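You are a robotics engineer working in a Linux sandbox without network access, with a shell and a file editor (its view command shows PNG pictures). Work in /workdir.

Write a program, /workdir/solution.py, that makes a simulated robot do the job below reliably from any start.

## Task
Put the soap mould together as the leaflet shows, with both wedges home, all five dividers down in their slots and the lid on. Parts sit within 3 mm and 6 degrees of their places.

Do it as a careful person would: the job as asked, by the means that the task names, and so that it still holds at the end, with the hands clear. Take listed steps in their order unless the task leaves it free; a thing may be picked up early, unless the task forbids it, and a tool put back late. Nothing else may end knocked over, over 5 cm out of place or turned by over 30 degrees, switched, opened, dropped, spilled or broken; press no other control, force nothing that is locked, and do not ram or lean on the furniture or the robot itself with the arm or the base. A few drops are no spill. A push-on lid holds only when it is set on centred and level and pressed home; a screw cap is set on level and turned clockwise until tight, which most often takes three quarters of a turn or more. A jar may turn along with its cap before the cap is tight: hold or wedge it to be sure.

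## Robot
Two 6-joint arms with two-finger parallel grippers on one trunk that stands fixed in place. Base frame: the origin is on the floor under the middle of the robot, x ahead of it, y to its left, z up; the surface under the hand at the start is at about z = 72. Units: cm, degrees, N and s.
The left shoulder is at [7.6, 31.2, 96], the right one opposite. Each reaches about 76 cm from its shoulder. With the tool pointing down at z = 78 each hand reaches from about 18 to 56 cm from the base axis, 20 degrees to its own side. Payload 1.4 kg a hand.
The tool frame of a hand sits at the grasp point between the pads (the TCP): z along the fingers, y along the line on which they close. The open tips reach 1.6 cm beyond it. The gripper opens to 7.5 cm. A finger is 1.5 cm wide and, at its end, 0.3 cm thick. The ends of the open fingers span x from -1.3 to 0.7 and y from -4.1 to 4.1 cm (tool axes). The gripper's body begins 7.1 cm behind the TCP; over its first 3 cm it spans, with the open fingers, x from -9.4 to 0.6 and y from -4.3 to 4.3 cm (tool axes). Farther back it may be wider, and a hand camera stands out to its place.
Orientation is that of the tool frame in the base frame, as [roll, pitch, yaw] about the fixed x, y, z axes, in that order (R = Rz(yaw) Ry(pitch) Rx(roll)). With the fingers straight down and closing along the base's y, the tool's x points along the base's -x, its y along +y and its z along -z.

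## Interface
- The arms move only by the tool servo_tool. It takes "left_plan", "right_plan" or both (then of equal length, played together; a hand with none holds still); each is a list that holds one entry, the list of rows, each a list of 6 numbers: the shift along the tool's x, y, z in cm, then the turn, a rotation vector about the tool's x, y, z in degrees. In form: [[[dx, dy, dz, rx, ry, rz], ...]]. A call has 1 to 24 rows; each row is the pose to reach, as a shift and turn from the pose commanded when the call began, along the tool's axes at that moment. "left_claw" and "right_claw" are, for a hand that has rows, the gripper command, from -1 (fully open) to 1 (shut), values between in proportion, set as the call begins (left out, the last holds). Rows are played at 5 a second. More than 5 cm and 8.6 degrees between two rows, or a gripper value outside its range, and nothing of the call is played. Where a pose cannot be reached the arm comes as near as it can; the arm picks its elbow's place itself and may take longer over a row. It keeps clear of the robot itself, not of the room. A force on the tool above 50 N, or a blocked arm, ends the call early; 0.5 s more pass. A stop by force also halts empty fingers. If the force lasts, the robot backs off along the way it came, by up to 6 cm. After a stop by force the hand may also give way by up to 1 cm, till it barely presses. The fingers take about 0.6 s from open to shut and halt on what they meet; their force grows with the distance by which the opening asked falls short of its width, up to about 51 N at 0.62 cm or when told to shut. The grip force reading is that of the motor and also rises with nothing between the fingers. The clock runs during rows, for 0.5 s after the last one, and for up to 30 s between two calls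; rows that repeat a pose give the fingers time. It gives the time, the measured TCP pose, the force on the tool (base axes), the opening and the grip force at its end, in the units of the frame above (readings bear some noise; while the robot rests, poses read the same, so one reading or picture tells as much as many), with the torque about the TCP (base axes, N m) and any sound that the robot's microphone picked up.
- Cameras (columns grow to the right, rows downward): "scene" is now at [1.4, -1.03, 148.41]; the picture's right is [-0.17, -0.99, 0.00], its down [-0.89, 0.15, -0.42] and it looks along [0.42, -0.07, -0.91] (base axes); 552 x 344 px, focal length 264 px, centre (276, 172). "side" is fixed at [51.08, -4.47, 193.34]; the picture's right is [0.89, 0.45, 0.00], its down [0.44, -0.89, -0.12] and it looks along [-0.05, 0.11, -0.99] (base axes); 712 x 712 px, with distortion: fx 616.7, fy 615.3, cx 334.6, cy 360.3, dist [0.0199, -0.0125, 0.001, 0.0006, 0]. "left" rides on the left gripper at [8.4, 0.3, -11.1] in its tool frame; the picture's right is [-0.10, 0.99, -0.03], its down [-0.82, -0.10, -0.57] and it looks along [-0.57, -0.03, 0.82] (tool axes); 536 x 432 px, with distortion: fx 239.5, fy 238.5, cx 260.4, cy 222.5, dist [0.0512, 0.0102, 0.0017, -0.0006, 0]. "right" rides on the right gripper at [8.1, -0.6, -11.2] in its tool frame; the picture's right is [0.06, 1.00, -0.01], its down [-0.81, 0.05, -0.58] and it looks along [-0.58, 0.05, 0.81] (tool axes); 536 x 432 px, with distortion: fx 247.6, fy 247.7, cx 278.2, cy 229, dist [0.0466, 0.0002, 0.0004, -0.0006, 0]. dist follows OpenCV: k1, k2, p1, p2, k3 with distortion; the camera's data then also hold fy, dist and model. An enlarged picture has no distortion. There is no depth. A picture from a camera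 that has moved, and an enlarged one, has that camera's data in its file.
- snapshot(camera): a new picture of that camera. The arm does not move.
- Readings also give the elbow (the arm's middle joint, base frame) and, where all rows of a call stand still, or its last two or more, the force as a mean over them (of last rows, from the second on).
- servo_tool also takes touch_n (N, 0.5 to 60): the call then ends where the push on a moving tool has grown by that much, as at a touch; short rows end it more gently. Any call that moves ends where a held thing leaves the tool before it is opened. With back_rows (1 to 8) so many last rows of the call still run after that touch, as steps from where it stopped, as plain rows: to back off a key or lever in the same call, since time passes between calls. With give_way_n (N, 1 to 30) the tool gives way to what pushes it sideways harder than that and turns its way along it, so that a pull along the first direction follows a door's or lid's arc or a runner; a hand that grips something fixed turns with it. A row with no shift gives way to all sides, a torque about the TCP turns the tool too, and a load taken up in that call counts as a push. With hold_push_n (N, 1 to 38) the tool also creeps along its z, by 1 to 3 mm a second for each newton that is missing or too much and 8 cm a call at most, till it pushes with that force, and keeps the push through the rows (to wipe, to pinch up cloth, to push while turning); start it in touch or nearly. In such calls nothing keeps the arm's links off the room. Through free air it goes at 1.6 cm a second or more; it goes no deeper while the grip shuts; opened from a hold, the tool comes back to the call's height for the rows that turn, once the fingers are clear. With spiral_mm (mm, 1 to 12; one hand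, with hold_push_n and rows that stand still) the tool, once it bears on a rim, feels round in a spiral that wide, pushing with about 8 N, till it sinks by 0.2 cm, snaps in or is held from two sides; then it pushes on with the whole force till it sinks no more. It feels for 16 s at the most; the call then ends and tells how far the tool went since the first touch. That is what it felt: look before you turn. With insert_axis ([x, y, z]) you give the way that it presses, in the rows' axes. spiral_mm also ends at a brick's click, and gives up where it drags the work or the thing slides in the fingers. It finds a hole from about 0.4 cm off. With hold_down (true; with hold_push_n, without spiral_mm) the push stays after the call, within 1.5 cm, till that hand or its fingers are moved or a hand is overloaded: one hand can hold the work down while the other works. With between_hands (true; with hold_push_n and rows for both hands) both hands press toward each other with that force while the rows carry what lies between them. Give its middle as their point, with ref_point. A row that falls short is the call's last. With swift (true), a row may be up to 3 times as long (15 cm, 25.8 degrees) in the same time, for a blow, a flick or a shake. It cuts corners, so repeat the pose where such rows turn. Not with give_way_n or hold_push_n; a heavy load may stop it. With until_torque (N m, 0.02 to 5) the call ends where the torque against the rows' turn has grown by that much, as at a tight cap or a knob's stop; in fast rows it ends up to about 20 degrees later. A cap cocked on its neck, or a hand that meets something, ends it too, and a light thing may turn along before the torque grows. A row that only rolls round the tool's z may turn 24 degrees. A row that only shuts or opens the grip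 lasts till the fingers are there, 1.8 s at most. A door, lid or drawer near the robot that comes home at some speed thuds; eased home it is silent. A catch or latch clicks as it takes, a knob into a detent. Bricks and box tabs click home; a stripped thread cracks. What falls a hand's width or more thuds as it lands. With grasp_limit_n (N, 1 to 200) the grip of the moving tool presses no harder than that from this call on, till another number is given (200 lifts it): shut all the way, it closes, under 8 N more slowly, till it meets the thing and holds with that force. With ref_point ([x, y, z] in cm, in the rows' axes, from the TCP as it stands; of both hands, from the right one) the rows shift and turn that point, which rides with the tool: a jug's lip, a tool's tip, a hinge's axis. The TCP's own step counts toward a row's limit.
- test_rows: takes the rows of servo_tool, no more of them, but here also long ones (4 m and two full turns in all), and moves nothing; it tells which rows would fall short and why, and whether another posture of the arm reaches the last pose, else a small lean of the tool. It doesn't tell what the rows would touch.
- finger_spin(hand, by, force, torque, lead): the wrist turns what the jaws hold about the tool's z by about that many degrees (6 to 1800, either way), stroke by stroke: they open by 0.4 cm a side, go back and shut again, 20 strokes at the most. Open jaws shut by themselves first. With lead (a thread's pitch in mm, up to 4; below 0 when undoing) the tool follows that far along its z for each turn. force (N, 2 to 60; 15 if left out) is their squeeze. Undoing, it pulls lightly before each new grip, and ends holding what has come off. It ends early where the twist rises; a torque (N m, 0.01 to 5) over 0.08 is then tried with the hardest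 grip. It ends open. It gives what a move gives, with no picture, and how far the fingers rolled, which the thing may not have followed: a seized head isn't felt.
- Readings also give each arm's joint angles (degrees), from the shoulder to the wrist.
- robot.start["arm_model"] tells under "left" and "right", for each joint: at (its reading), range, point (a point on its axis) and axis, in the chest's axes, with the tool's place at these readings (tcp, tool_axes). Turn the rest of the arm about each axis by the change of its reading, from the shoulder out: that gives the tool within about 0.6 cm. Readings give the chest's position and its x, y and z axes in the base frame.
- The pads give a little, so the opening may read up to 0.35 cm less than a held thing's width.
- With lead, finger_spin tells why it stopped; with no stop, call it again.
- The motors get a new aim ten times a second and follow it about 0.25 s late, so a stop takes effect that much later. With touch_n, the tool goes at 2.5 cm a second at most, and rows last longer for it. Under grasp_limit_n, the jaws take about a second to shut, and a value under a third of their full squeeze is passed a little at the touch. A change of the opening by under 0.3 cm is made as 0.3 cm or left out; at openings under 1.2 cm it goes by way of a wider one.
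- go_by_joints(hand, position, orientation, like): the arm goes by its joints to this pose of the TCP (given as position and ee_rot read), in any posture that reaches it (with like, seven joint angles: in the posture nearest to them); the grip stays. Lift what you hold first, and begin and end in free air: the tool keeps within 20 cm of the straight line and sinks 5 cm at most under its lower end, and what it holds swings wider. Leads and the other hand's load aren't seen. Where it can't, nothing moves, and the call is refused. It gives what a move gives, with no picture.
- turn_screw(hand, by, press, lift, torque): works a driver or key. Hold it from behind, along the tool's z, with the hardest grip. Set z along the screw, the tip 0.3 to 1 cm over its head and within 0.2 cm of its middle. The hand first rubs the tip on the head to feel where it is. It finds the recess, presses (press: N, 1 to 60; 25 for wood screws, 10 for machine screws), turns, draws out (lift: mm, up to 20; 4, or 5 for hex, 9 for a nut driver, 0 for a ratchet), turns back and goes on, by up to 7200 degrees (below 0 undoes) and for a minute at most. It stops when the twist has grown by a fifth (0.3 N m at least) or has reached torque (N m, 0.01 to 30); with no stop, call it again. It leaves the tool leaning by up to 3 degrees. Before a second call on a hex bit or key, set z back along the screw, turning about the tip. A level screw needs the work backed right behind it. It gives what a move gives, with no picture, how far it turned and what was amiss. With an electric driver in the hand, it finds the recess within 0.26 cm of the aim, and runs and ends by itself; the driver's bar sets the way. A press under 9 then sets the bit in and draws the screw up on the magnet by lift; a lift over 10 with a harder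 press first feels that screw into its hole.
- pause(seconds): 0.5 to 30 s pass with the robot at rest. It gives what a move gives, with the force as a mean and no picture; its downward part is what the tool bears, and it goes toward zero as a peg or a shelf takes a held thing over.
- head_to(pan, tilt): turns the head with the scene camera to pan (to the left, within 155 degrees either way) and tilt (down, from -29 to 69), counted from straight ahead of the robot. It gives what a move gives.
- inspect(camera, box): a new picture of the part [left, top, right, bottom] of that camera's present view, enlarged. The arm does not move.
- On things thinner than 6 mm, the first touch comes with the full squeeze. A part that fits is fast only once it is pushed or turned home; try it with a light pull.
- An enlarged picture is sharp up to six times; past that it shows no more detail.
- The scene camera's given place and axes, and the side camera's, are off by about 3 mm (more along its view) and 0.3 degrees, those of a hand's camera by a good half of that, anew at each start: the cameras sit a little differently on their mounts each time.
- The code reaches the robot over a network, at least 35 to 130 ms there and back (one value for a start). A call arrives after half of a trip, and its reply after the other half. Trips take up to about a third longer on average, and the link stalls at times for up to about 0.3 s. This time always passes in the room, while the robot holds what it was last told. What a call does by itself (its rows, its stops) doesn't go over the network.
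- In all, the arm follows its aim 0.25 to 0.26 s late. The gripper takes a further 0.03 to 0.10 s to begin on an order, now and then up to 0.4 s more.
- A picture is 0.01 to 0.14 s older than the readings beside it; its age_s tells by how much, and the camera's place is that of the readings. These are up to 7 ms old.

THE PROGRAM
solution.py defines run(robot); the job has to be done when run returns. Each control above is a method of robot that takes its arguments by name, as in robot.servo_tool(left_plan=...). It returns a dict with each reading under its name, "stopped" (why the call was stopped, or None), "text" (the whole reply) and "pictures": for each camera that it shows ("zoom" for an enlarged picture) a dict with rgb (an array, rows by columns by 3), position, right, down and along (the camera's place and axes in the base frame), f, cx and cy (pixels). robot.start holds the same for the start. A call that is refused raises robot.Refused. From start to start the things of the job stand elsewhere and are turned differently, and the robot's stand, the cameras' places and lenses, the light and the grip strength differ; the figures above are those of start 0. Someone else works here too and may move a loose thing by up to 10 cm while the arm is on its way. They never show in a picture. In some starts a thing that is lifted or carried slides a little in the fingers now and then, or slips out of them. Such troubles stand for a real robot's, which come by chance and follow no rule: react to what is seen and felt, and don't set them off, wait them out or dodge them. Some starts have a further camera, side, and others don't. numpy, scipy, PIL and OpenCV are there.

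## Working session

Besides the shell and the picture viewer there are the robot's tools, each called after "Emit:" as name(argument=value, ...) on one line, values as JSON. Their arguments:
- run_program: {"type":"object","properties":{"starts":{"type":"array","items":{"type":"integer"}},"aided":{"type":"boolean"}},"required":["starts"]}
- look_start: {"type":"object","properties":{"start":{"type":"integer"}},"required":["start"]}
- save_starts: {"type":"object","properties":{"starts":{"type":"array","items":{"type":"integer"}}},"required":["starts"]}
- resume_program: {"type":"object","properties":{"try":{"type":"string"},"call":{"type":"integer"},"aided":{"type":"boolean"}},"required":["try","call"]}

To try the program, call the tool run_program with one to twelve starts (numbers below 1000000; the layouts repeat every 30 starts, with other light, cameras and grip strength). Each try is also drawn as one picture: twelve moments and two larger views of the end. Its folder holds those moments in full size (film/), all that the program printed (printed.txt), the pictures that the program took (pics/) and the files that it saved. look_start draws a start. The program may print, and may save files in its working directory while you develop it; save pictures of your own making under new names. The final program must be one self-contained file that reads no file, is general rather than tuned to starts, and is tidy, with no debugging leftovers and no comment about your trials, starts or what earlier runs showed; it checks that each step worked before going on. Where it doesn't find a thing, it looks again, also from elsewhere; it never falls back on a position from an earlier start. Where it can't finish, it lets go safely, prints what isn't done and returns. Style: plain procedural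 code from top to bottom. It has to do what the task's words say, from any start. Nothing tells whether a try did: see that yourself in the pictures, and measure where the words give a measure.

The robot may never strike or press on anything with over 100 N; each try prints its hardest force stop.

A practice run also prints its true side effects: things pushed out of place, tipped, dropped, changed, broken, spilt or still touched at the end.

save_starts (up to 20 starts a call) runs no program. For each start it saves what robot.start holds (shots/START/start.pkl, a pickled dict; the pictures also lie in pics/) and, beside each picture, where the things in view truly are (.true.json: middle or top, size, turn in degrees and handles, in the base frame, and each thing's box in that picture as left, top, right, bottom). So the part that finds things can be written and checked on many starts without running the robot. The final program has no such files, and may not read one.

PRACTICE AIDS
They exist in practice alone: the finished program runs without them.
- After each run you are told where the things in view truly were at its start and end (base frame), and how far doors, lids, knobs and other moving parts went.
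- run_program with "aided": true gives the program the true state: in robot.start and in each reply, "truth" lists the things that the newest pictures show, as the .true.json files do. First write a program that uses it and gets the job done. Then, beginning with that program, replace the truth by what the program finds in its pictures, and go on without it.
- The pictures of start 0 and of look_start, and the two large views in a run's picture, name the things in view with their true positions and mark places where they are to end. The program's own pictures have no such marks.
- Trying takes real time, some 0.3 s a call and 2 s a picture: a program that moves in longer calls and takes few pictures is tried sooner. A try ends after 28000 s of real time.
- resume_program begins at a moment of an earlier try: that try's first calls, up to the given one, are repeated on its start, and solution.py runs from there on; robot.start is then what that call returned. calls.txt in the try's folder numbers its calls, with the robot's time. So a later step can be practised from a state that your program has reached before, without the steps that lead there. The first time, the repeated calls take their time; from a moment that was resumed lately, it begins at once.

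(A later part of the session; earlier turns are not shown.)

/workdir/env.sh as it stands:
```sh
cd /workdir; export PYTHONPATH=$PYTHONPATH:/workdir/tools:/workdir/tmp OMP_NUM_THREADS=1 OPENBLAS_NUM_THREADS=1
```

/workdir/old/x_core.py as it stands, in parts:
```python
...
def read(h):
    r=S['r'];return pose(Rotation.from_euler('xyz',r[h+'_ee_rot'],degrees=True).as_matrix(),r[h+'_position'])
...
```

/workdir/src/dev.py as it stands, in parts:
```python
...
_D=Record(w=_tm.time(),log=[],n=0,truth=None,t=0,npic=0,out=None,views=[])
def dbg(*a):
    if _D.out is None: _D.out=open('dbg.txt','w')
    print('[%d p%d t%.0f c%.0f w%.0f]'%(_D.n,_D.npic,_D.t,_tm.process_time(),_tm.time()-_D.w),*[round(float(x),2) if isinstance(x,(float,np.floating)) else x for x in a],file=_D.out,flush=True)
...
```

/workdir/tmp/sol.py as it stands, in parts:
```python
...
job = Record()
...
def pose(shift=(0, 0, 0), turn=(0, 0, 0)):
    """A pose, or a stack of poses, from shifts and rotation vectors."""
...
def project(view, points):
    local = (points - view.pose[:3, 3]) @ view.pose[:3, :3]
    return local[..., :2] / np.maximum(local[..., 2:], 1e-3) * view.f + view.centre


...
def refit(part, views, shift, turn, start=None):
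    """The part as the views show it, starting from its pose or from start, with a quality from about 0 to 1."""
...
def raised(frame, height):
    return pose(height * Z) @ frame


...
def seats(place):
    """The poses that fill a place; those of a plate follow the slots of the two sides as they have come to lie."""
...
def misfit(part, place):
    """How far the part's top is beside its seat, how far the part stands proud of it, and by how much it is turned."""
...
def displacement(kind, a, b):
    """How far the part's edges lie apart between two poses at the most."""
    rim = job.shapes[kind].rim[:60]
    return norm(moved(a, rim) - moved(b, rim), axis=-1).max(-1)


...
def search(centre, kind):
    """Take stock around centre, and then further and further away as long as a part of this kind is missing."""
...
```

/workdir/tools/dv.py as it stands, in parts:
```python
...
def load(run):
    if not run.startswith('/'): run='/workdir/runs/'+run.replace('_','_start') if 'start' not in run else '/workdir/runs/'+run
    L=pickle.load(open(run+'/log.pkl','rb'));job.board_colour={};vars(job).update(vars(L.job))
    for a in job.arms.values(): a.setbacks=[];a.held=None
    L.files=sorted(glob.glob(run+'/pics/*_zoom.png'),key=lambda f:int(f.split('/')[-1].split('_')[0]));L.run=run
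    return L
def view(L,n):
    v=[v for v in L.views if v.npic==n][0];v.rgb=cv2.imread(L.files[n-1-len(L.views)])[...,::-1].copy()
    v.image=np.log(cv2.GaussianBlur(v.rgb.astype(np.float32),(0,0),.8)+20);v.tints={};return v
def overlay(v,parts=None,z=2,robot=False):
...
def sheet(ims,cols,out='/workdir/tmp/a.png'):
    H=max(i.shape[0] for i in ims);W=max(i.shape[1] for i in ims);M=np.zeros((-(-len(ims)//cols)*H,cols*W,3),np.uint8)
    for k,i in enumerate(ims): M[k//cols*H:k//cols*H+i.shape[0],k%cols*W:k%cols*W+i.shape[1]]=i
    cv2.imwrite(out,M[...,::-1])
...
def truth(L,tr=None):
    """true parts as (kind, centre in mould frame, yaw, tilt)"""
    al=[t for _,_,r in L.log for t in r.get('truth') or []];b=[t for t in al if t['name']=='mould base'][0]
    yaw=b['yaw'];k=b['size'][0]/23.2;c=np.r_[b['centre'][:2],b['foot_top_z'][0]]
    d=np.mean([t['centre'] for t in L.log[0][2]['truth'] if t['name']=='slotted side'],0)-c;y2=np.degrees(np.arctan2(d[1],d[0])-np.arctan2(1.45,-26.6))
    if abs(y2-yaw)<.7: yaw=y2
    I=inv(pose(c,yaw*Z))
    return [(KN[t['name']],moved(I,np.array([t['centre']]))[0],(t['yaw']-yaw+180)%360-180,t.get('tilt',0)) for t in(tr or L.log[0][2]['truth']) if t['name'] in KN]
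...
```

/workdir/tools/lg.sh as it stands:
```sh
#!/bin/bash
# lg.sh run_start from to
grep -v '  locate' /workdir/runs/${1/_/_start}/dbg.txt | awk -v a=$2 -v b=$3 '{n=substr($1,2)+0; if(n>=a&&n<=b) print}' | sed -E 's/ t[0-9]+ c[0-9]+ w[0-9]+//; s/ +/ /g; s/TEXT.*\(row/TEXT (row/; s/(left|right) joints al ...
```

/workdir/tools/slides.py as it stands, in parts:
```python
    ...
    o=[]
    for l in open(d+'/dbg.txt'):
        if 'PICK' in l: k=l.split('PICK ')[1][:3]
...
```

View /workdir/tmp/a.png

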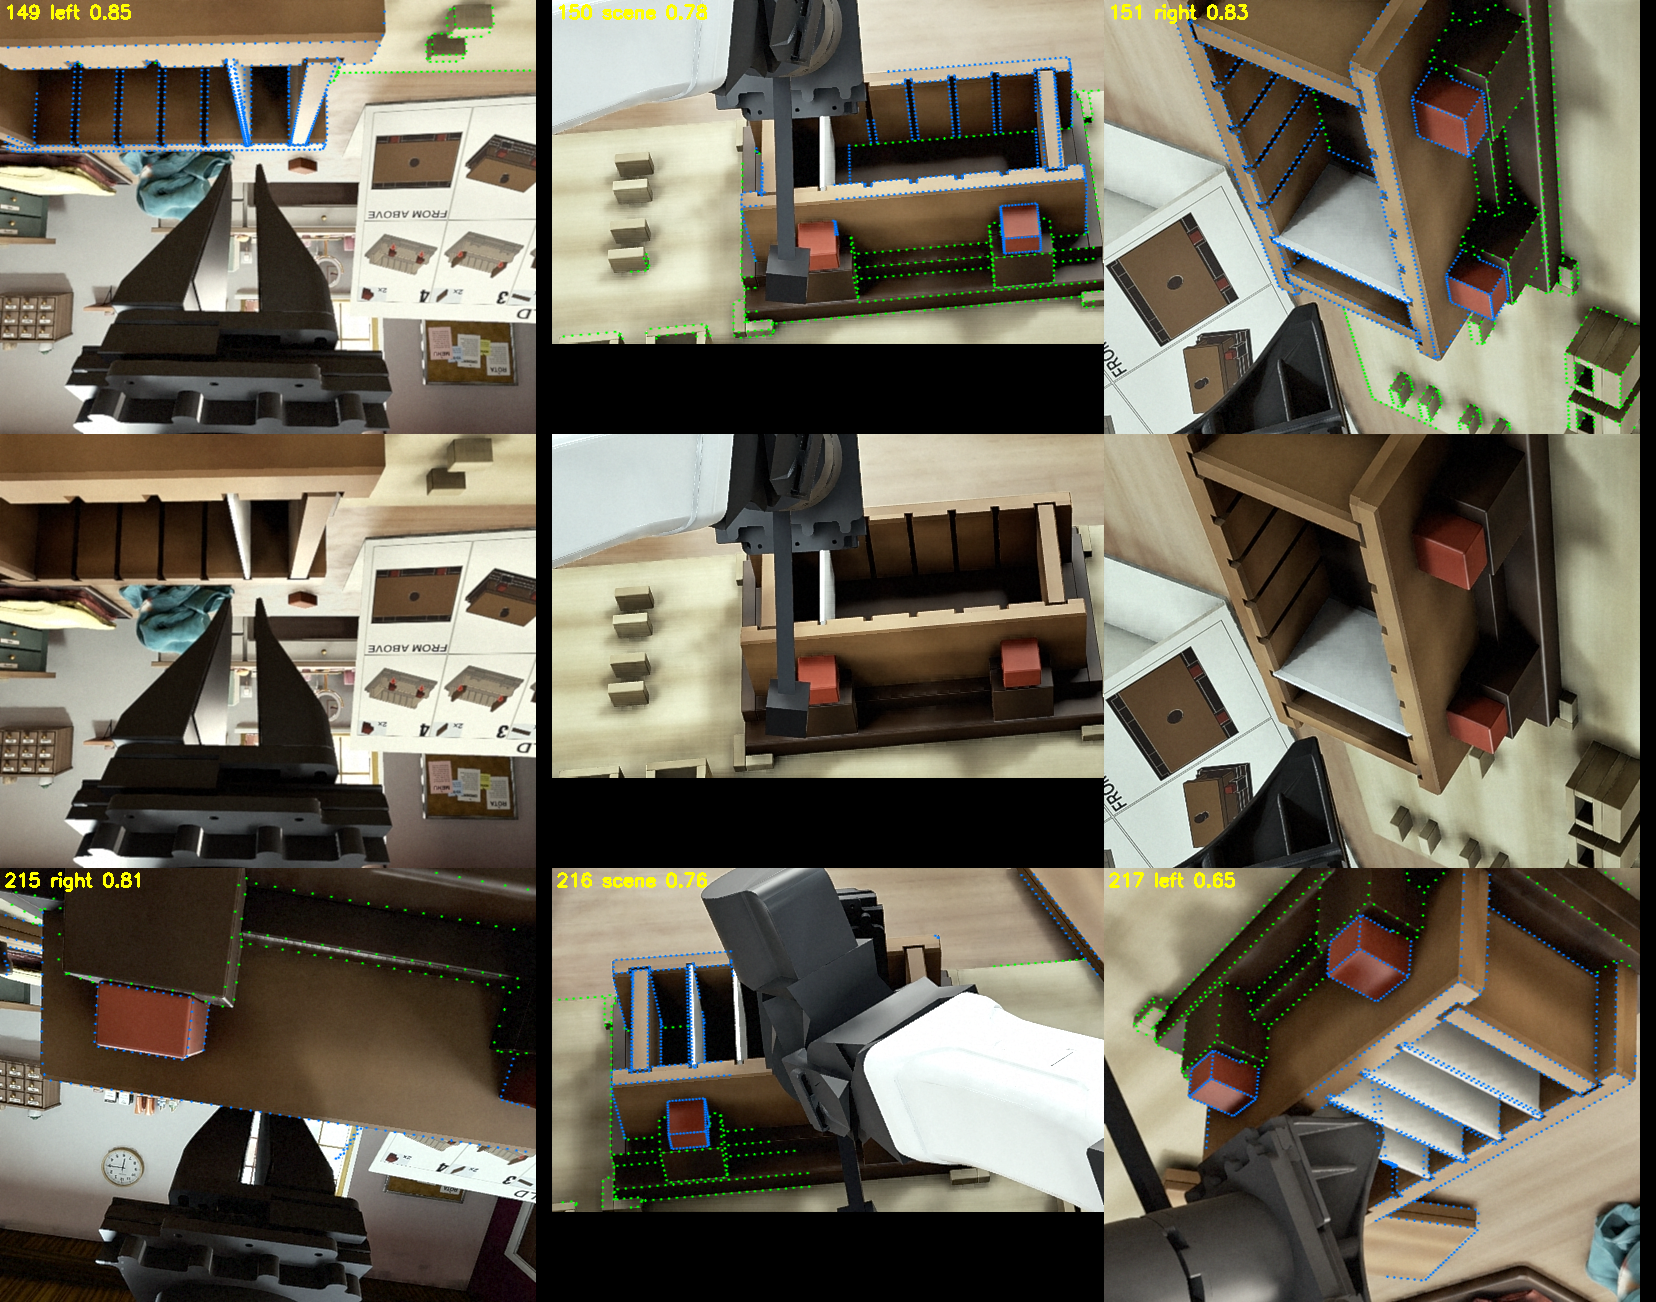

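```bash
. /workdir/env.sh; cd /workdir; cat > tools/t_seat.py <<'E'
"""quality at the seat against free fits, for observations after release"""
from dv import *
import re,io
for run in sys.argv[1:]:
    L=load(run);sol._D.out=io.StringIO();lines=open(L.run+'/dbg.txt').read().split('\n')
    lines=[l for l in lines if '  locate' not in l]
    for a,b in zip(lines,lines[1:]):
        if ' track ' in a and ('FILLED' in b or 'misfit' in b):
            kind=re.search(r'track (.*?) (True|False)',a)[1]
            ns=eval(a[a.rindex('['):]);vs=[view(L,n) for n in ns]
            job.parts=[Record(kind=k,pose=p,place=None,quality=1) for k,p in vs[0].parts]
            prev=[v for v in L.views if v.npic==ns[0]-1][0].parts
            ch=[i for i,(p,q) in enumerate(zip(prev,job.parts)) if p[0]==kind==q.kind and not np.allclose(p[1],q.pose)]
            if len(ch)!=1: continue
            part=job.parts[ch[0]]
            for p in job.parts:
                if p.kind=='side' and abs(p.pose[0,3])<1: p.place=1
            pl=min((p for p in job.places if p.kind==kind),key=lambda p:norm(p.pose[:3,3]-part.pose[:3,3]))
            fr=seats(pl);seat=fr[displacement(kind,part.pose,fr).argmin()]
            f0=refit(part,vs,0.03,0.3);f1=refit(part,vs,0.08,0.7,seat);f2=refit(part,vs,0.2,2,seat)
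            f3=refit(part,vs,0.08,0.7,raised(seat,-0.4))
            print(run,ns[0],kind[:4],'held' if 'misfit' in b else 'rel ','| logged %.2f n%d'%(f0.quality,f0.count),np.array(misfit(part,pl)),'| seat %.2f c%.2f'%(f1.quality,f1.colour),np.array(misfit(f1,pl)),'| wide %.2f'%f2.quality,np.array(misfit(f2,pl)),'| low %.2f'%f3.quality,np.array(misfit(f3,pl))[1:2])
E
python tools/t_seat.py 016_47 016_34 | sed -E 's/ +/ /g; s/\b0\./\./g'
```

```text
016_47 30 side rel | logged .86 n1059 [.03 .01 .12] | seat .86 c0.81 [.03 .01 .11] | wide .86 [.03 .02 .12] | low .86 [.02]
016_47 44 side held | logged .87 n315 [.06 .01 .56] | seat .88 c0.72 [.05 . .53] | wide .87 [.06 .01 .57] | low .87 [.02]
016_47 47 side rel | logged .82 n559 [.12 .09 .82] | seat .80 c0.80 [.12 .08 .73] | wide .81 [.12 .09 .76] | low .82 [.09]
016_47 61 end held | logged .87 n76 [.02 .04 .21] | seat .88 c0.55 [.01 .04 .18] | wide .88 [.01 .04 .22] | low .40 [.38]
016_47 64 end rel | logged .91 n271 [.04 .02 .4 ] | seat .93 c0.83 [.04 .02 .37] | wide .93 [.04 .02 .39] | low .38 [.35]
016_47 79 end held | logged .87 n43 [.08 .02 2.94] | seat .90 c0.73 [.03 .03 .93] | wide .90 [.01 .01 2.32] | low .48 [.55]
016_47 82 end rel | logged .88 n76 [.18 .07 3.57] | seat .98 c0.86 [.04 .03 .86] | wide .96 [.07 .01 .93] | low .35 [.43]
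016_47 92 wedg held | logged .83 n67 [.15 .16 4.26] | seat .70 c0.59 [.09 .07 1.08] | wide .77 [.15 .16 4.27] | low .63 [.15]
016_47 95 wedg rel | logged .84 n244 [.02 .03 .65] | seat .83 c0.92 [.02 .02 .43] | wide .82 [.03 .02 .75] | low .87 [.04]
016_47 132 wedg held | logged .68 n76 [.1 .03 1.69] | seat .64 c0.40 [.08 .03 .86] | wide .67 [.1 .04 1.56] | low .53 [.57]
016_47 135 wedg rel | logged .89 n184 [.01 .01 .85] | seat .89 c0.94 [.01 .01 .69] | wide .89 [.01 .01 .86] | low .92 [.02]
016_47 146 divi held | logged .69 n36 [.15 .02 3.22] | seat .68 c0.44 [.1 .05 2.24] | wide .67 [.14 .05 3.36] | low .66 [.45]
016_47 149 divi held | logged .63 n197 [ .05 .02 11.24] | seat .60 c0.68 [.15 .07 1.55] | wide .80 [.32 .12 2.55] | low .67 [.41]
016_47 156 divi held | logged .63 n221 [ .09 .05 14.17] | seat .73 c0.69 [.18 .11 2.27] | wide .74 [.19 .11 2.63] | low .65 [.12]
016_47 162 divi rel | logged .71 n180 [.28 .13 2.69] | seat .70 c0.63 [.17 .13 2.17] | wide .69 [.2 .13 2.41] | low .69 [.14]
016_47 176 divi held | logged .97 n32 [.21 .03 1.5 ] | seat .81 c0.52 [.05 .06 .71] | wide 1.00 [.09 .06 1.17] | low .80 [.36]
016_47 179 divi rel | logged .58 n131 [.09 . 2.58] | seat .67 c0.71 [.18 .03 .56] | wide .58 [.17 .05 3.05] | low .58 [.33]
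016_47 193 divi held | logged .52 n20 [.25 .09 1.55] | seat .48 c0.88 [.1 .01 .38] | wide .41 [.11 .02 1.51] | low .51 [.15]
016_47 196 divi held | logged .89 n55 [.38 .18 5.11] | seat .34 c0.82 [.07 .06 .53] | wide .56 [.15 .01 3.22] | low .47 [.45]
016_47 201 divi rel | logged .72 n240 [.26 .05 .55] | seat .76 c0.80 [.18 .05 .57] | wide .73 [.23 .05 .57] | low .32 [.13]
016_47 242 divi rel | logged .91 n102 [.16 .02 1.45] | seat .95 c0.51 [.05 .01 .41] | wide .92 [.06 .01 1.78] | low .57 [.49]
016_47 260 end held | logged .91 n250 [.07 .05 .44] | seat .91 c0.80 [.07 .05 .4 ] | wide .91 [.08 .05 .39] | low .60 [.28]
016_47 272 divi held | logged .79 n20 [.29 .12 2.08] | seat .50 c0.78 [.03 .02 .18] | wide .53 [.12 .02 1.09] | low .39 [.19]
016_47 275 divi held | logged .86 n53 [.38 .21 5.07] | seat .52 c0.76 [.09 .04 .39] | wide .70 [.14 .07 2.9 ] | low .47 [.13]
016_47 294 divi held | logged .75 n27 [.1 .03 1.75] | seat .54 c0.40 [.08 .08 .45] | wide .85 [.09 .05 .99] | low .60 [.35]
016_47 297 divi held | logged .53 n153 [.27 .09 6.72] | seat .85 c0.83 [.08 .03 .34] | wide .57 [.21 .07 2.19] | low .64 [.42]
016_47 314 divi held | logged .64 n30 [.13 .12 2.06] | seat .63 c0.33 [.06 .11 .53] | wide .60 [.17 .11 2.99] | low .44 [.28]
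016_47 317 divi rel | logged .71 n160 [.31 .19 4.21] | seat .57 c0.83 [.07 . 1.07] | wide .57 [.17 .08 2.43] | low .70 [.53]
016_47 333 divi held | logged .67 n22 [.18 .03 1.42] | seat .55 c0.77 [.03 .06 .28] | wide .66 [.13 . 1.55] | low .54 [.43]
016_47 336 divi rel | logged .73 n138 [.19 .12 4.22] | seat .73 c0.73 [.06 .01 .46] | wide .66 [.25 .11 3.7 ] | low .62 [.44]
016_47 369 lid held | logged .73 n404 [.13 .03 .5 ] | seat .73 c0.56 [.13 .03 .5 ] | wide .73 [.13 .03 .5 ] | low .73 [.04]
016_47 372 lid rel | logged .77 n389 [.15 .05 .62] | seat .76 c0.73 [.14 .05 .61] | wide .76 [.15 .05 .62] | low .75 [.07]
016_34 46 side rel | logged .86 n844 [.01 .03 .52] | seat .86 c0.83 [.01 .03 .48] | wide .86 [.01 .03 .49] | low .59 [.32]
016_34 79 side held | logged .73 n447 [.08 .06 .57] | seat .74 c0.88 [.07 .06 .55] | wide .74 [.08 .06 .58] | low .53 [.22]
016_34 82 side rel | logged .82 n917 [.05 .02 .3 ] | seat .82 c0.92 [.03 .01 .3 ] | wide .80 [.02 .01 .37] | low .83 [.01]
016_34 96 end held | logged .76 n68 [.17 .08 4.56] | seat .88 c0.77 [.01 .07 2.4 ] | wide .85 [.29 .14 3.58] | low .41 [.36]
016_34 99 end rel | logged .94 n183 [.04 .05 2.25] | seat .86 c0.81 [.01 .03 1.51] | wide .94 [.03 .05 2.29] | low .42 [.51]
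016_34 125 end held | logged .69 n97 [.29 .14 1.72] | seat .76 c0.73 [.02 .14 1.38] | wide .73 [.3 .14 1.7 ] | low .48 [.21]
016_34 128 end rel | logged .58 n280 [.02 .06 1.48] | seat .61 c0.90 [.02 .06 1.19] | wide .61 [.02 .06 1.46] | low .34 [.32]
016_34 153 wedg held | logged .87 n61 [.02 .02 1.78] | seat .82 c0.81 [.03 .02 .53] | wide .86 [.03 .01 1.63] | low .37 [.58]
016_34 156 wedg rel | logged .87 n183 [.09 .04 .86] | seat .88 c0.98 [.1 .04 .31] | wide .87 [.09 .04 .79] | low .48 [.18]
016_34 178 wedg held | logged .81 n78 [.11 .02 3.59] | seat .76 c0.75 [.06 .04 .98] | wide .70 [.11 .02 3.29] | low .83 [.01]
016_34 181 wedg rel | logged .86 n276 [.15 .05 1.15] | seat .86 c0.97 [.14 .05 1.03] | wide .86 [.15 .05 1.11] | low .82 [.04]
016_34 200 divi held | logged .85 n71 [.01 .08 .6 ] | seat .86 c0.70 [.02 .07 .49] | wide .85 [.01 .08 .63] | low .72 [.3]
016_34 203 divi rel | logged .71 n212 [.06 .08 .91] | seat .70 c0.86 [.07 .08 .86] | wide .53 [.24 .2 3.46] | low .65 [.35]
016_34 217 divi held | logged .89 n69 [.16 .15 .83] | seat .85 c0.51 [.03 .1 .55] | wide .92 [.12 .14 .79] | low .79 [.27]
016_34 220 divi rel | logged .71 n206 [.09 .09 .9 ] | seat .76 c0.85 [.08 .09 .66] | wide .69 [.09 .09 .8 ] | low .71 [.46]
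016_34 231 divi held | logged .95 n73 [.07 .09 .63] | seat .92 c0.58 [.05 .09 .29] | wide .92 [.06 .08 .62] | low .73 [.29]
016_34 234 divi rel | logged .75 n212 [.06 .1 .79] | seat .75 c0.80 [.06 .09 .75] | wide .77 [.06 .1 .78] | low .49 [.44]
016_34 251 divi held | logged .97 n75 [.03 .1 .6 ] | seat .95 c0.58 [.02 .06 .15] | wide .92 [.13 .08 .33] | low .74 [.32]
016_34 254 divi rel | logged .79 n236 [.12 .1 .66] | seat .78 c0.88 [.12 .1 .68] | wide .80 [.12 .1 .71] | low .41 [.41]
016_34 269 divi held | logged .95 n72 [.08 .1 .47] | seat .93 c0.56 [.07 .07 .17] | wide .95 [.07 .08 .2 ] | low .74 [.28]
016_34 272 divi rel | logged .78 n240 [.06 .06 .33] | seat .80 c0.80 [.06 .06 .35] | wide .80 [.06 .06 .38] | low .73 [.34]
016_34 297 lid held | logged .74 n476 [.11 .09 .37] | seat .73 c0.84 [.1 .08 .37] | wide .74 [.11 .09 .37] | low .52 [.17]
016_34 300 lid rel | logged .74 n533 [.11 .07 .4 ] | seat .75 c0.87 [.1 .07 .39] | wide .74 [.11 .07 .4 ] | low .52 [.13]
```

```bash
. /workdir/env.sh; cd /workdir; cat > tmp/z.py <<'E'
from dv import *
L=load('016_34');ims=[]
for n in (236,274,272):
    v=view(L,n);parts=v.parts
    d=[p for k,p in parts if k=='divider' and abs(p[0,3])<7];c=project(v,np.mean([p[:3,3] for p in d],0)+2*Z)
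    z=3.5;o=overlay(v,z=z);r=cv2.resize(v.rgb,None,fx=z,fy=z,interpolation=cv2.INTER_CUBIC)
    x,y=np.clip((c*z-300).astype(int),0,None);ims+=[o[y:y+600,x:x+600],r[y:y+600,x:x+600]]
sheet(ims[::2]+ims[1::2],3)
print(job.scale)
for r in('016_34','016_47','016_31','016_39'):
    L=load(r);tr=[x[2]['truth'] for x in L.log if x[2].get('truth')][-1]
    print(r,job.scale)
    for t in truth(L,tr): print(t[0][:4],t[1]/job.scale,round(t[2],1),t[3],end='; ')
    print()
E
PYTHONPATH=tools:tmp python tmp/z.py | sed -E 's/ +/ /g; s/\b0\./\./g'
```

```text
Traceback (most recent call last):
  File "/workdir/tmp/z.py", line 1, in <module>
    from dv import *
  File "/workdir/tools/dv.py", line 3, in <module>
    from sol import *
  File "/workdir/tmp/sol.py", line 14, in <module>
    import cv2
ModuleNotFoundError: No module named 'cv2'
```

View /workdir/tmp/a.png

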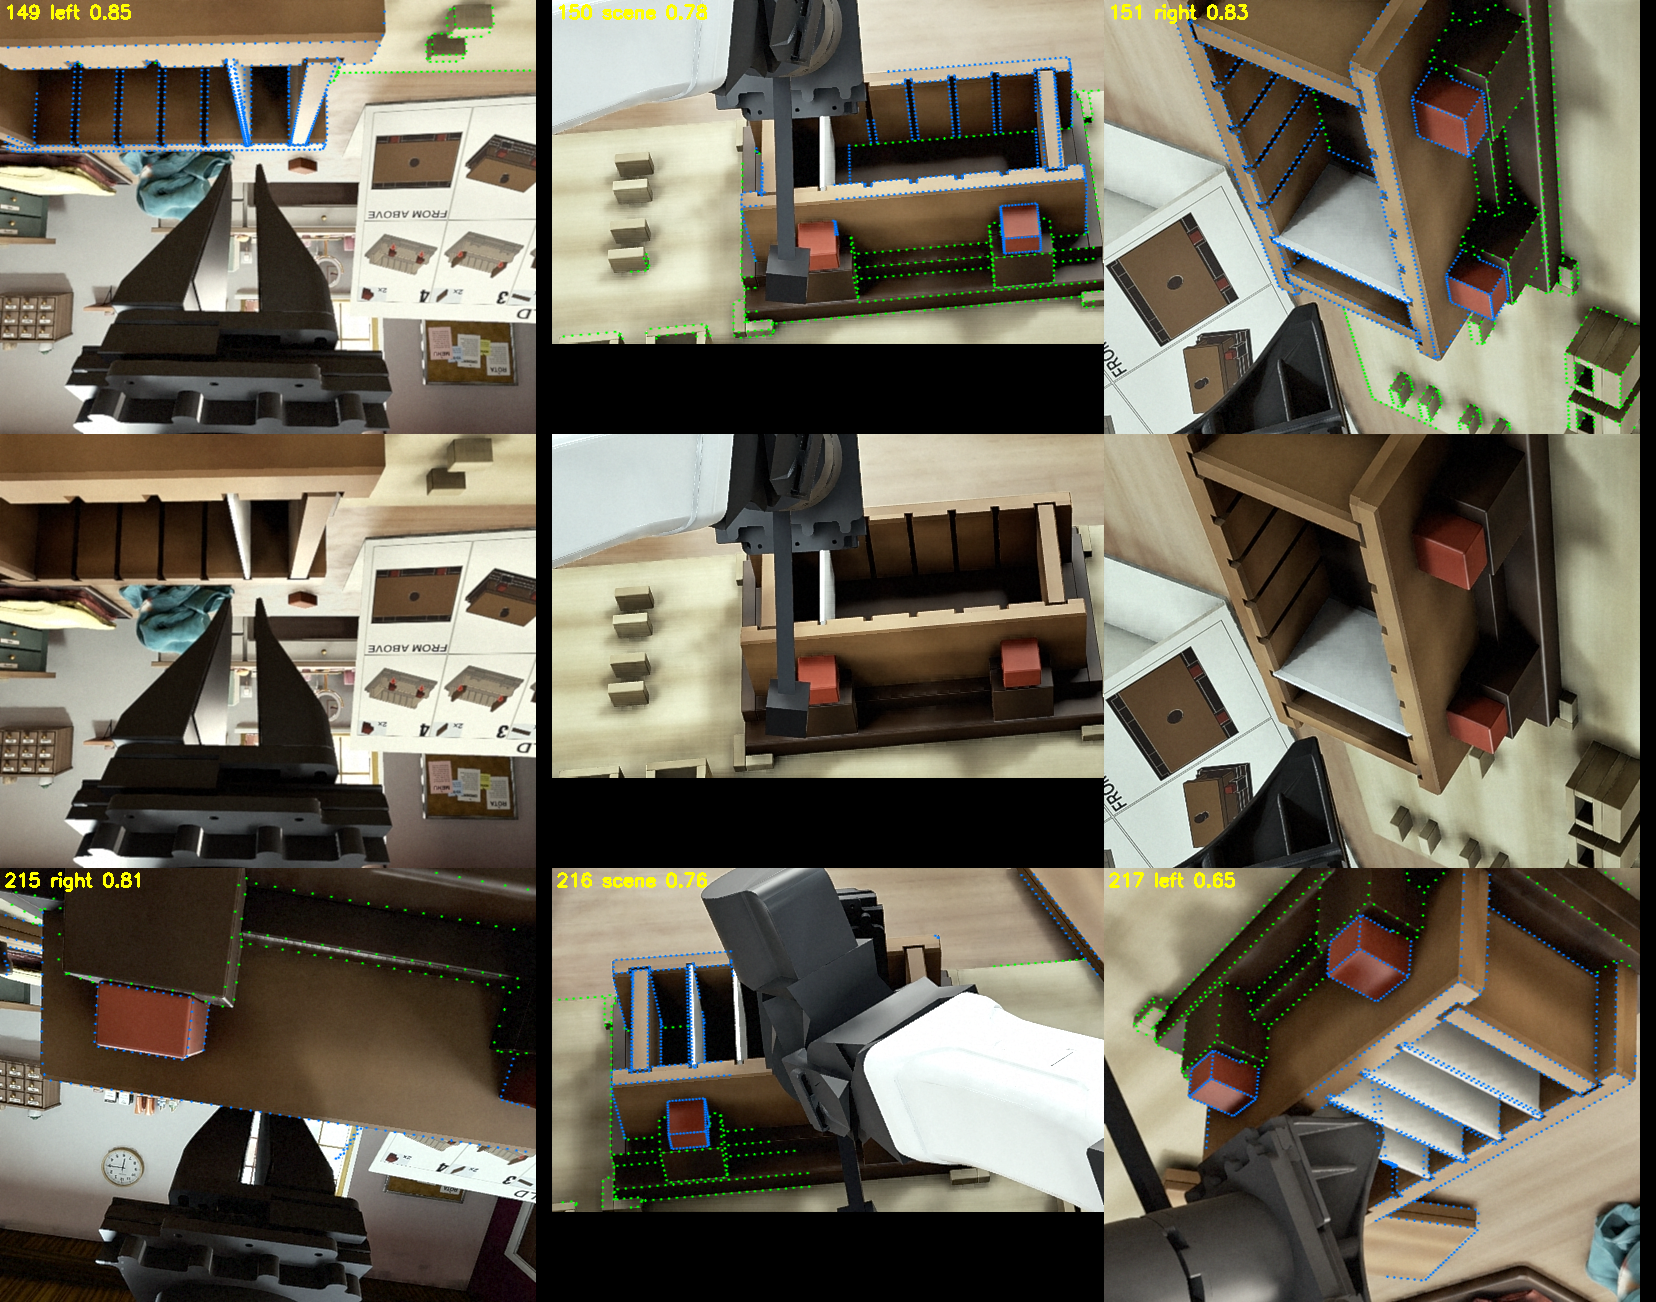

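```bash
. /workdir/env.sh; cd /workdir; cat env.sh; python tmp/z.py | sed -E 's/ +/ /g; s/\b0\./\./g'
```

```text
cd /workdir; export PYTHONPATH=$PYTHONPATH:/workdir/tools:/workdir/tmp OMP_NUM_THREADS=1 OPENBLAS_NUM_THREADS=1
[1.03 1.03 .98]
016_34 [1.03 1.03 .98]
side [ .11 -4.57 4.71] 179.5 0; side [.1 4.51 4.71] -.5 0; end [ 8.99 -.01 5.22] -.5 0; end [-8.8 .05 5.22] 179.5 0; divi [-5.58 -.04 5.22] 179.5 0; divi [-2.7 . 5.22] 179.5 0; divi [.1 .02 5.22] 179.5 0; divi [2.89 .04 5.22] 179.5 0; divi [ 5.79 -.02 5.22] 179.5 0; wedg [-6.21 -6.67 3.79] .5 0; wedg [ 6.37 -6.68 3.79] -.5 0; lid [.1 .02 9.01] -179.5 0; 
016_47 [.98 .98 1.05]
side [ .01 -4.7 4.66] 179.9 0; side [.07 4.49 4.66] -.1 0; end [-8.81 -.19 5.23] 179.9 0; end [ 8.98 -.14 5.23] 179.9 0; divi [-5.55 -.23 5.23] 179.9 0; divi [-2.78 -.22 5.23] 179.9 0; divi [ 5.7 -.2 5.23] 179.9 0; divi [ 2.84 -.2 5.23] 179.9 180; divi [ .08 -.21 5.23] 179.9 0; wedg [-6.23 -6.7 3.81] -.1 0; wedg [ 6.44 -6.72 3.81] -.1 0; lid [-.01 -.1 8.94] 179.9 0; 
016_31 [1. 1. 1.02]
side [.06 4.63 4.62] -.3 0; side [-.02 -4.44 4.72] 179.7 1; end [8.9 .07 5.21] -.3 0; end [-8.85 .13 5.21] 179.7 0; divi [-2.85 .16 5.21] 179.7 0; divi [5.6 .12 5.21] 179.7 0; divi [-5.66 .1 5.21] 179.7 0; divi [.02 .1 5.21] 179.7 0; divi [2.8 .06 5.21] 179.7 0; wedg [-6.4 -6.54 3.84] -.3 0; wedg [ 6.2 -6.53 3.84] -.3 0; lid [.05 .2 9.05] -.3 0; 
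016_39 [1.01 1.01 .98]
side [-.11 -4.57 4.68] -179.8 0; side [-.09 4.53 4.68] .2 0; end [ 8.81 -.08 5.19] -179.8 0; end [-8.91 .06 5.19] -179.8 0; divi [-5.66 -.01 5.19] -179.8 0; divi [ .02 -.1 5.19] 179.2 0; divi [-2.84 .04 5.19] 179.2 0; divi [ 2.74 -.06 5.19] -179.8 0; divi [ 5.56 -.01 5.19] -179.8 0; wedg [-6.37 -6.62 3.77] .2 0; wedg [ 6.37 -6.63 3.77] .2 0; lid [-.1 -.02 8.95] -179.8 0; 
```

View /workdir/tmp/a.png

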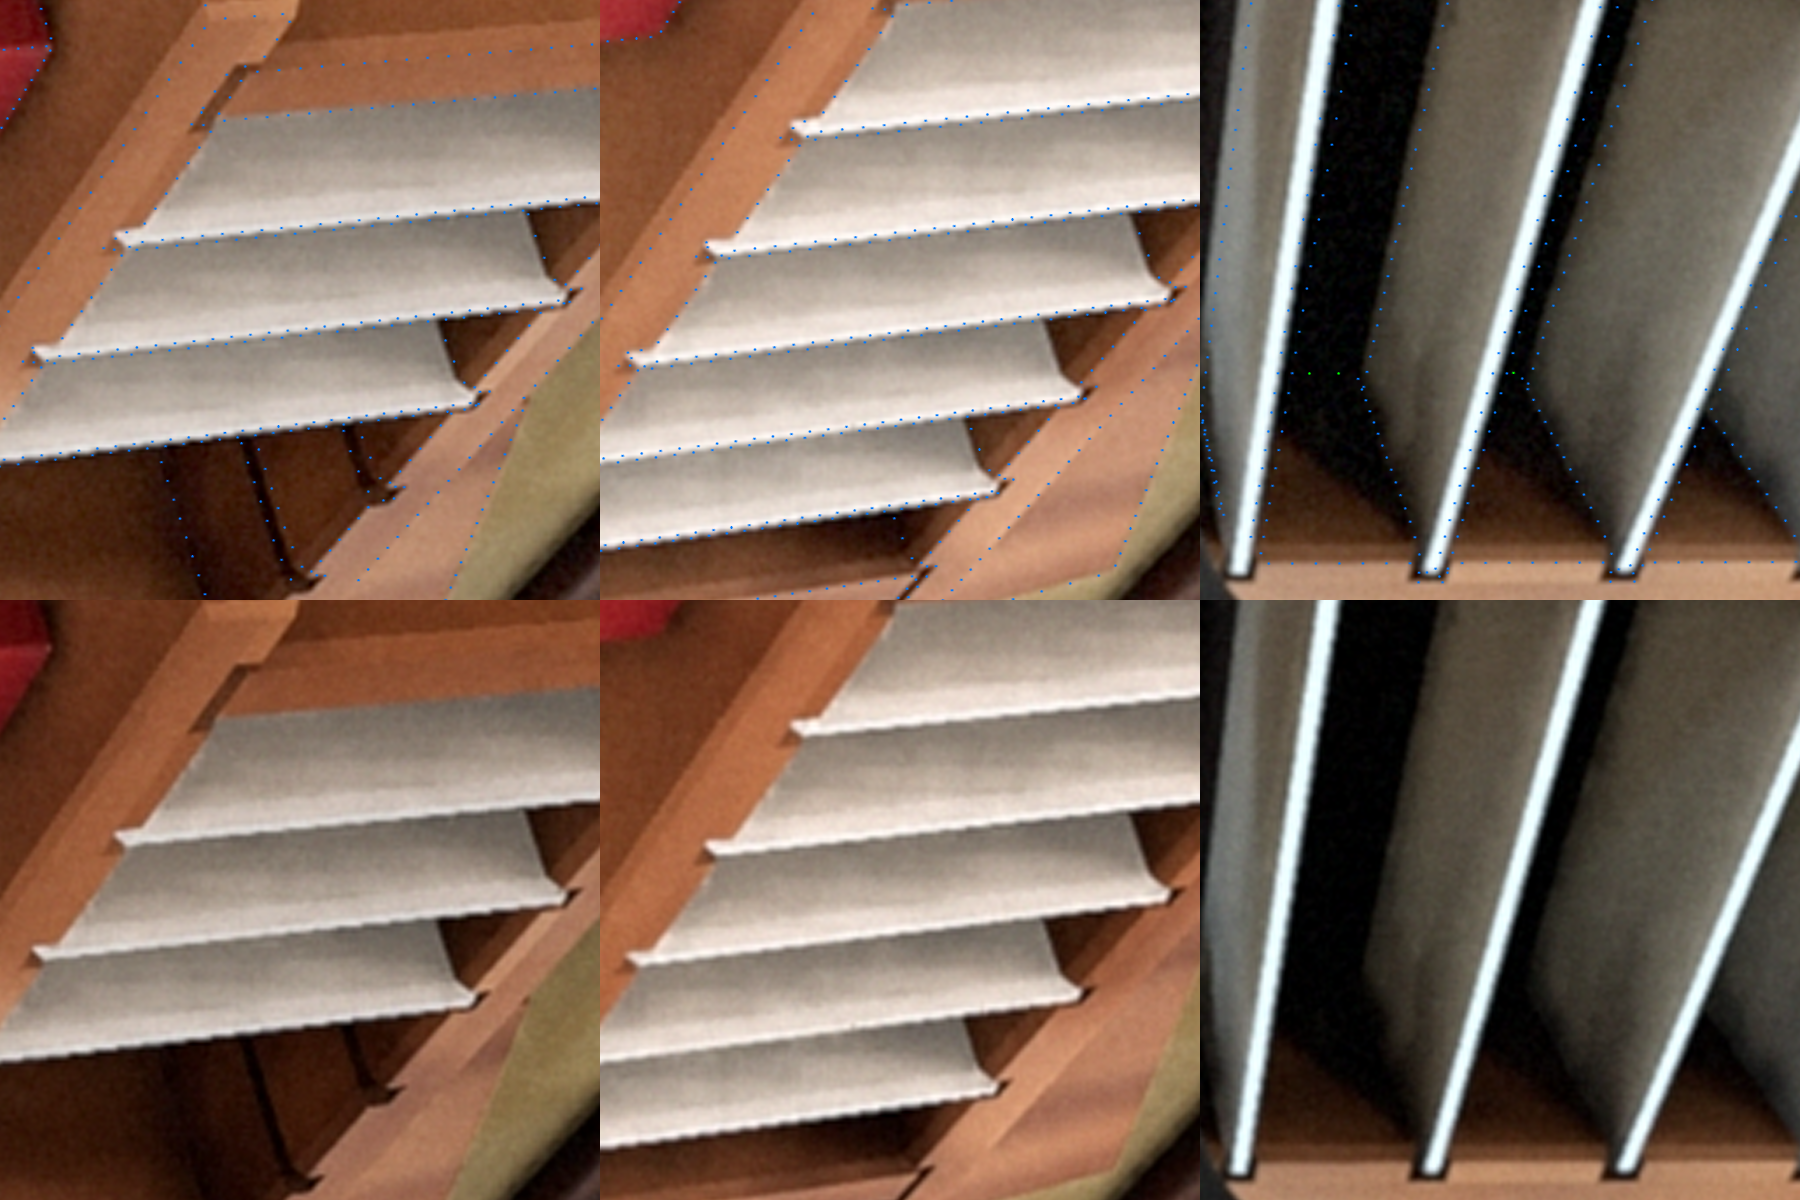

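```bash
. /workdir/env.sh; cd /workdir; tools/lg.sh 016_34 35 180 | grep -v "line_up True\|sink True" | cut -c1-140; tools/lg.sh 016_34 608 630
```

```text
[37 p19] PICK side right [-27.26 -1.51 3.02] w 1.38 slack 1.4 cost 13.57 lean 30.0 -6.0 to [. 4.68 4.49]
[42 p22] track side True .85 [ .03 -.02 .02 -.41 .24 .09] [20, 21, 22]
[61 p27] picked True 1.45
[61 p27] INSERT right -6.0 [. 4.68 4.49]
[67 p30] track side True .82 [-.25 -.04 -2.08 -.85 -5.51 -.23] [28, 29, 30]
[71 p33] track side True .86 [-.03 -. -.04 .34 .07 -.03] [31, 32, 33]
[75 p36] track side True .89 [-.01 -. . -.02 -. -.03] [34, 35, 36]
[80 p39] track side True .85 [ .01 .01 -.01 .04 -.13 -.03] [37, 38, 39]
[84 p42] track side True .83 [-.01 -. .04 -.48 .07 -.11] [40, 41, 42]
[88 p45] track side True .84 [ .01 -. -. .02 .02 -.03] [43, 44, 45]
[90 p45] insert True 1.32 hold [ .08 .03 1.98 -.8 5.48 .68]
[95 p48] track side True .85 [ .01 .02 .03 .52 .05 -.06] [46, 47, 48]
[95 p48] FILLED side [.01 .03 .52]
[95 p48] PICK side right [-27.25 4.45 3.02] w 1.38 slack 1.13 cost 8.05 lean 18.0 .0 to [ . -4.65 4.49]
[101 p51] track side True .79 [ .01 .53 .08 -16.48 .19 -.12] [49, 50, 51]
[101 p51] line_up False 3 [ -1.13 1.96 -.96 13.02 .2 -13. ]
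[101 p51] picked False 3.53
[104 p54] track side True .79 [-.01 -.01 . -. -.05 -.08] [52, 53, 54]
[104 p54] PICK side right [-27.25 4.96 3.11] w 1.38 slack .98 cost 11.77 lean 24.0 .0 to [ . -4.65 4.49]
[109 p57] track side True .76 [ .01 .06 -.02 .05 -.17 -.05] [55, 56, 57]
[117 p58] STOPPED servo_tool stopped in row 4 (right hand): the held thing left the tool; the commanded pose is now the measured one
[120 p58] picked True 1.32
[120 p58] INSERT right .0 [ . -4.65 4.49]
[126 p61] track side True .64 [ .6 .02 2.51 .04 40.97 -.36] [59, 60, 61]
[126 p61] line_up False 3 [ .47 .05 2.67 -.2 40.1 -.16]
[126 p61] insert False 1.33 hold [ 1.75 .03 2.45 .28 -40.97 .22]
[129 p64] track side True .64 [-.01 .01 -.02 . .05 -.08] [62, 63, 64]
[132 p67] INSERT right .0 [ . -4.65 4.49]
[137 p70] track side True .72 [-1.02 .03 .01 -.11 .1 -.22] [68, 69, 70]
[141 p73] track side True .67 [ .02 -.06 .01 -.29 . .14] [71, 72, 73]
[146 p76] track side True .76 [ .05 .07 .01 .62 .01 -.12] [74, 75, 76]
[154 p81] track side True .73 [-.07 .01 .03 .24 -.08 -.13] [79, 80, 81]
[154 p81] misfit side [.08 .06 .57]
[154 p81] insert True 1.33 hold [-1.01 .02 .02 .48 -.03 .3 ]
[159 p84] track side True .82 [ . .03 -.04 -.3 .08 -.02] [82, 83, 84]
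[159 p84] FILLED side [.05 .02 .3 ]
[159 p84] PICK end board right [-28.24 -11.92 2.53] w 1.18 slack .71 cost 9.95 lean .0 .0 to [-9.11 .01 5.07]
[163 p86] track end board True .94 [ .02 .02 -.03 .2 .09 .35] [85, 86]
[168 p89] track end board True .9 [-.11 -. .12 -.16 -1.1 -.12] [88, 89]
[176 p90] picked True 1.11
[176 p90] INSERT right .0 [-9.11 .01 5.07]
[609 p274] track divider True .8 [-.01 -.03 -.04 -.06 -.39 .11] [272, 273, 274]
[609 p274] FILLED divider [.06 .06 .33]
[609 p274] PICK lid right [23.14 5.91 -.01] w 2.77 slack 1.4 cost .33 lean .0 .0 to [. .01 6.81]
[614 p277] track lid True .72 [-.07 -.02 -.03 .03 -.14 .23] [275, 276, 277]
[618 p279] line_up True 5 [ .03 .03 .01 .12 -.52 .17]
[623 p279] STOPPED servo_tool stopped in row 5 (right hand): the held thing left the tool; the commanded pose is now the measured one
[628 p279] picked False 4.12
```

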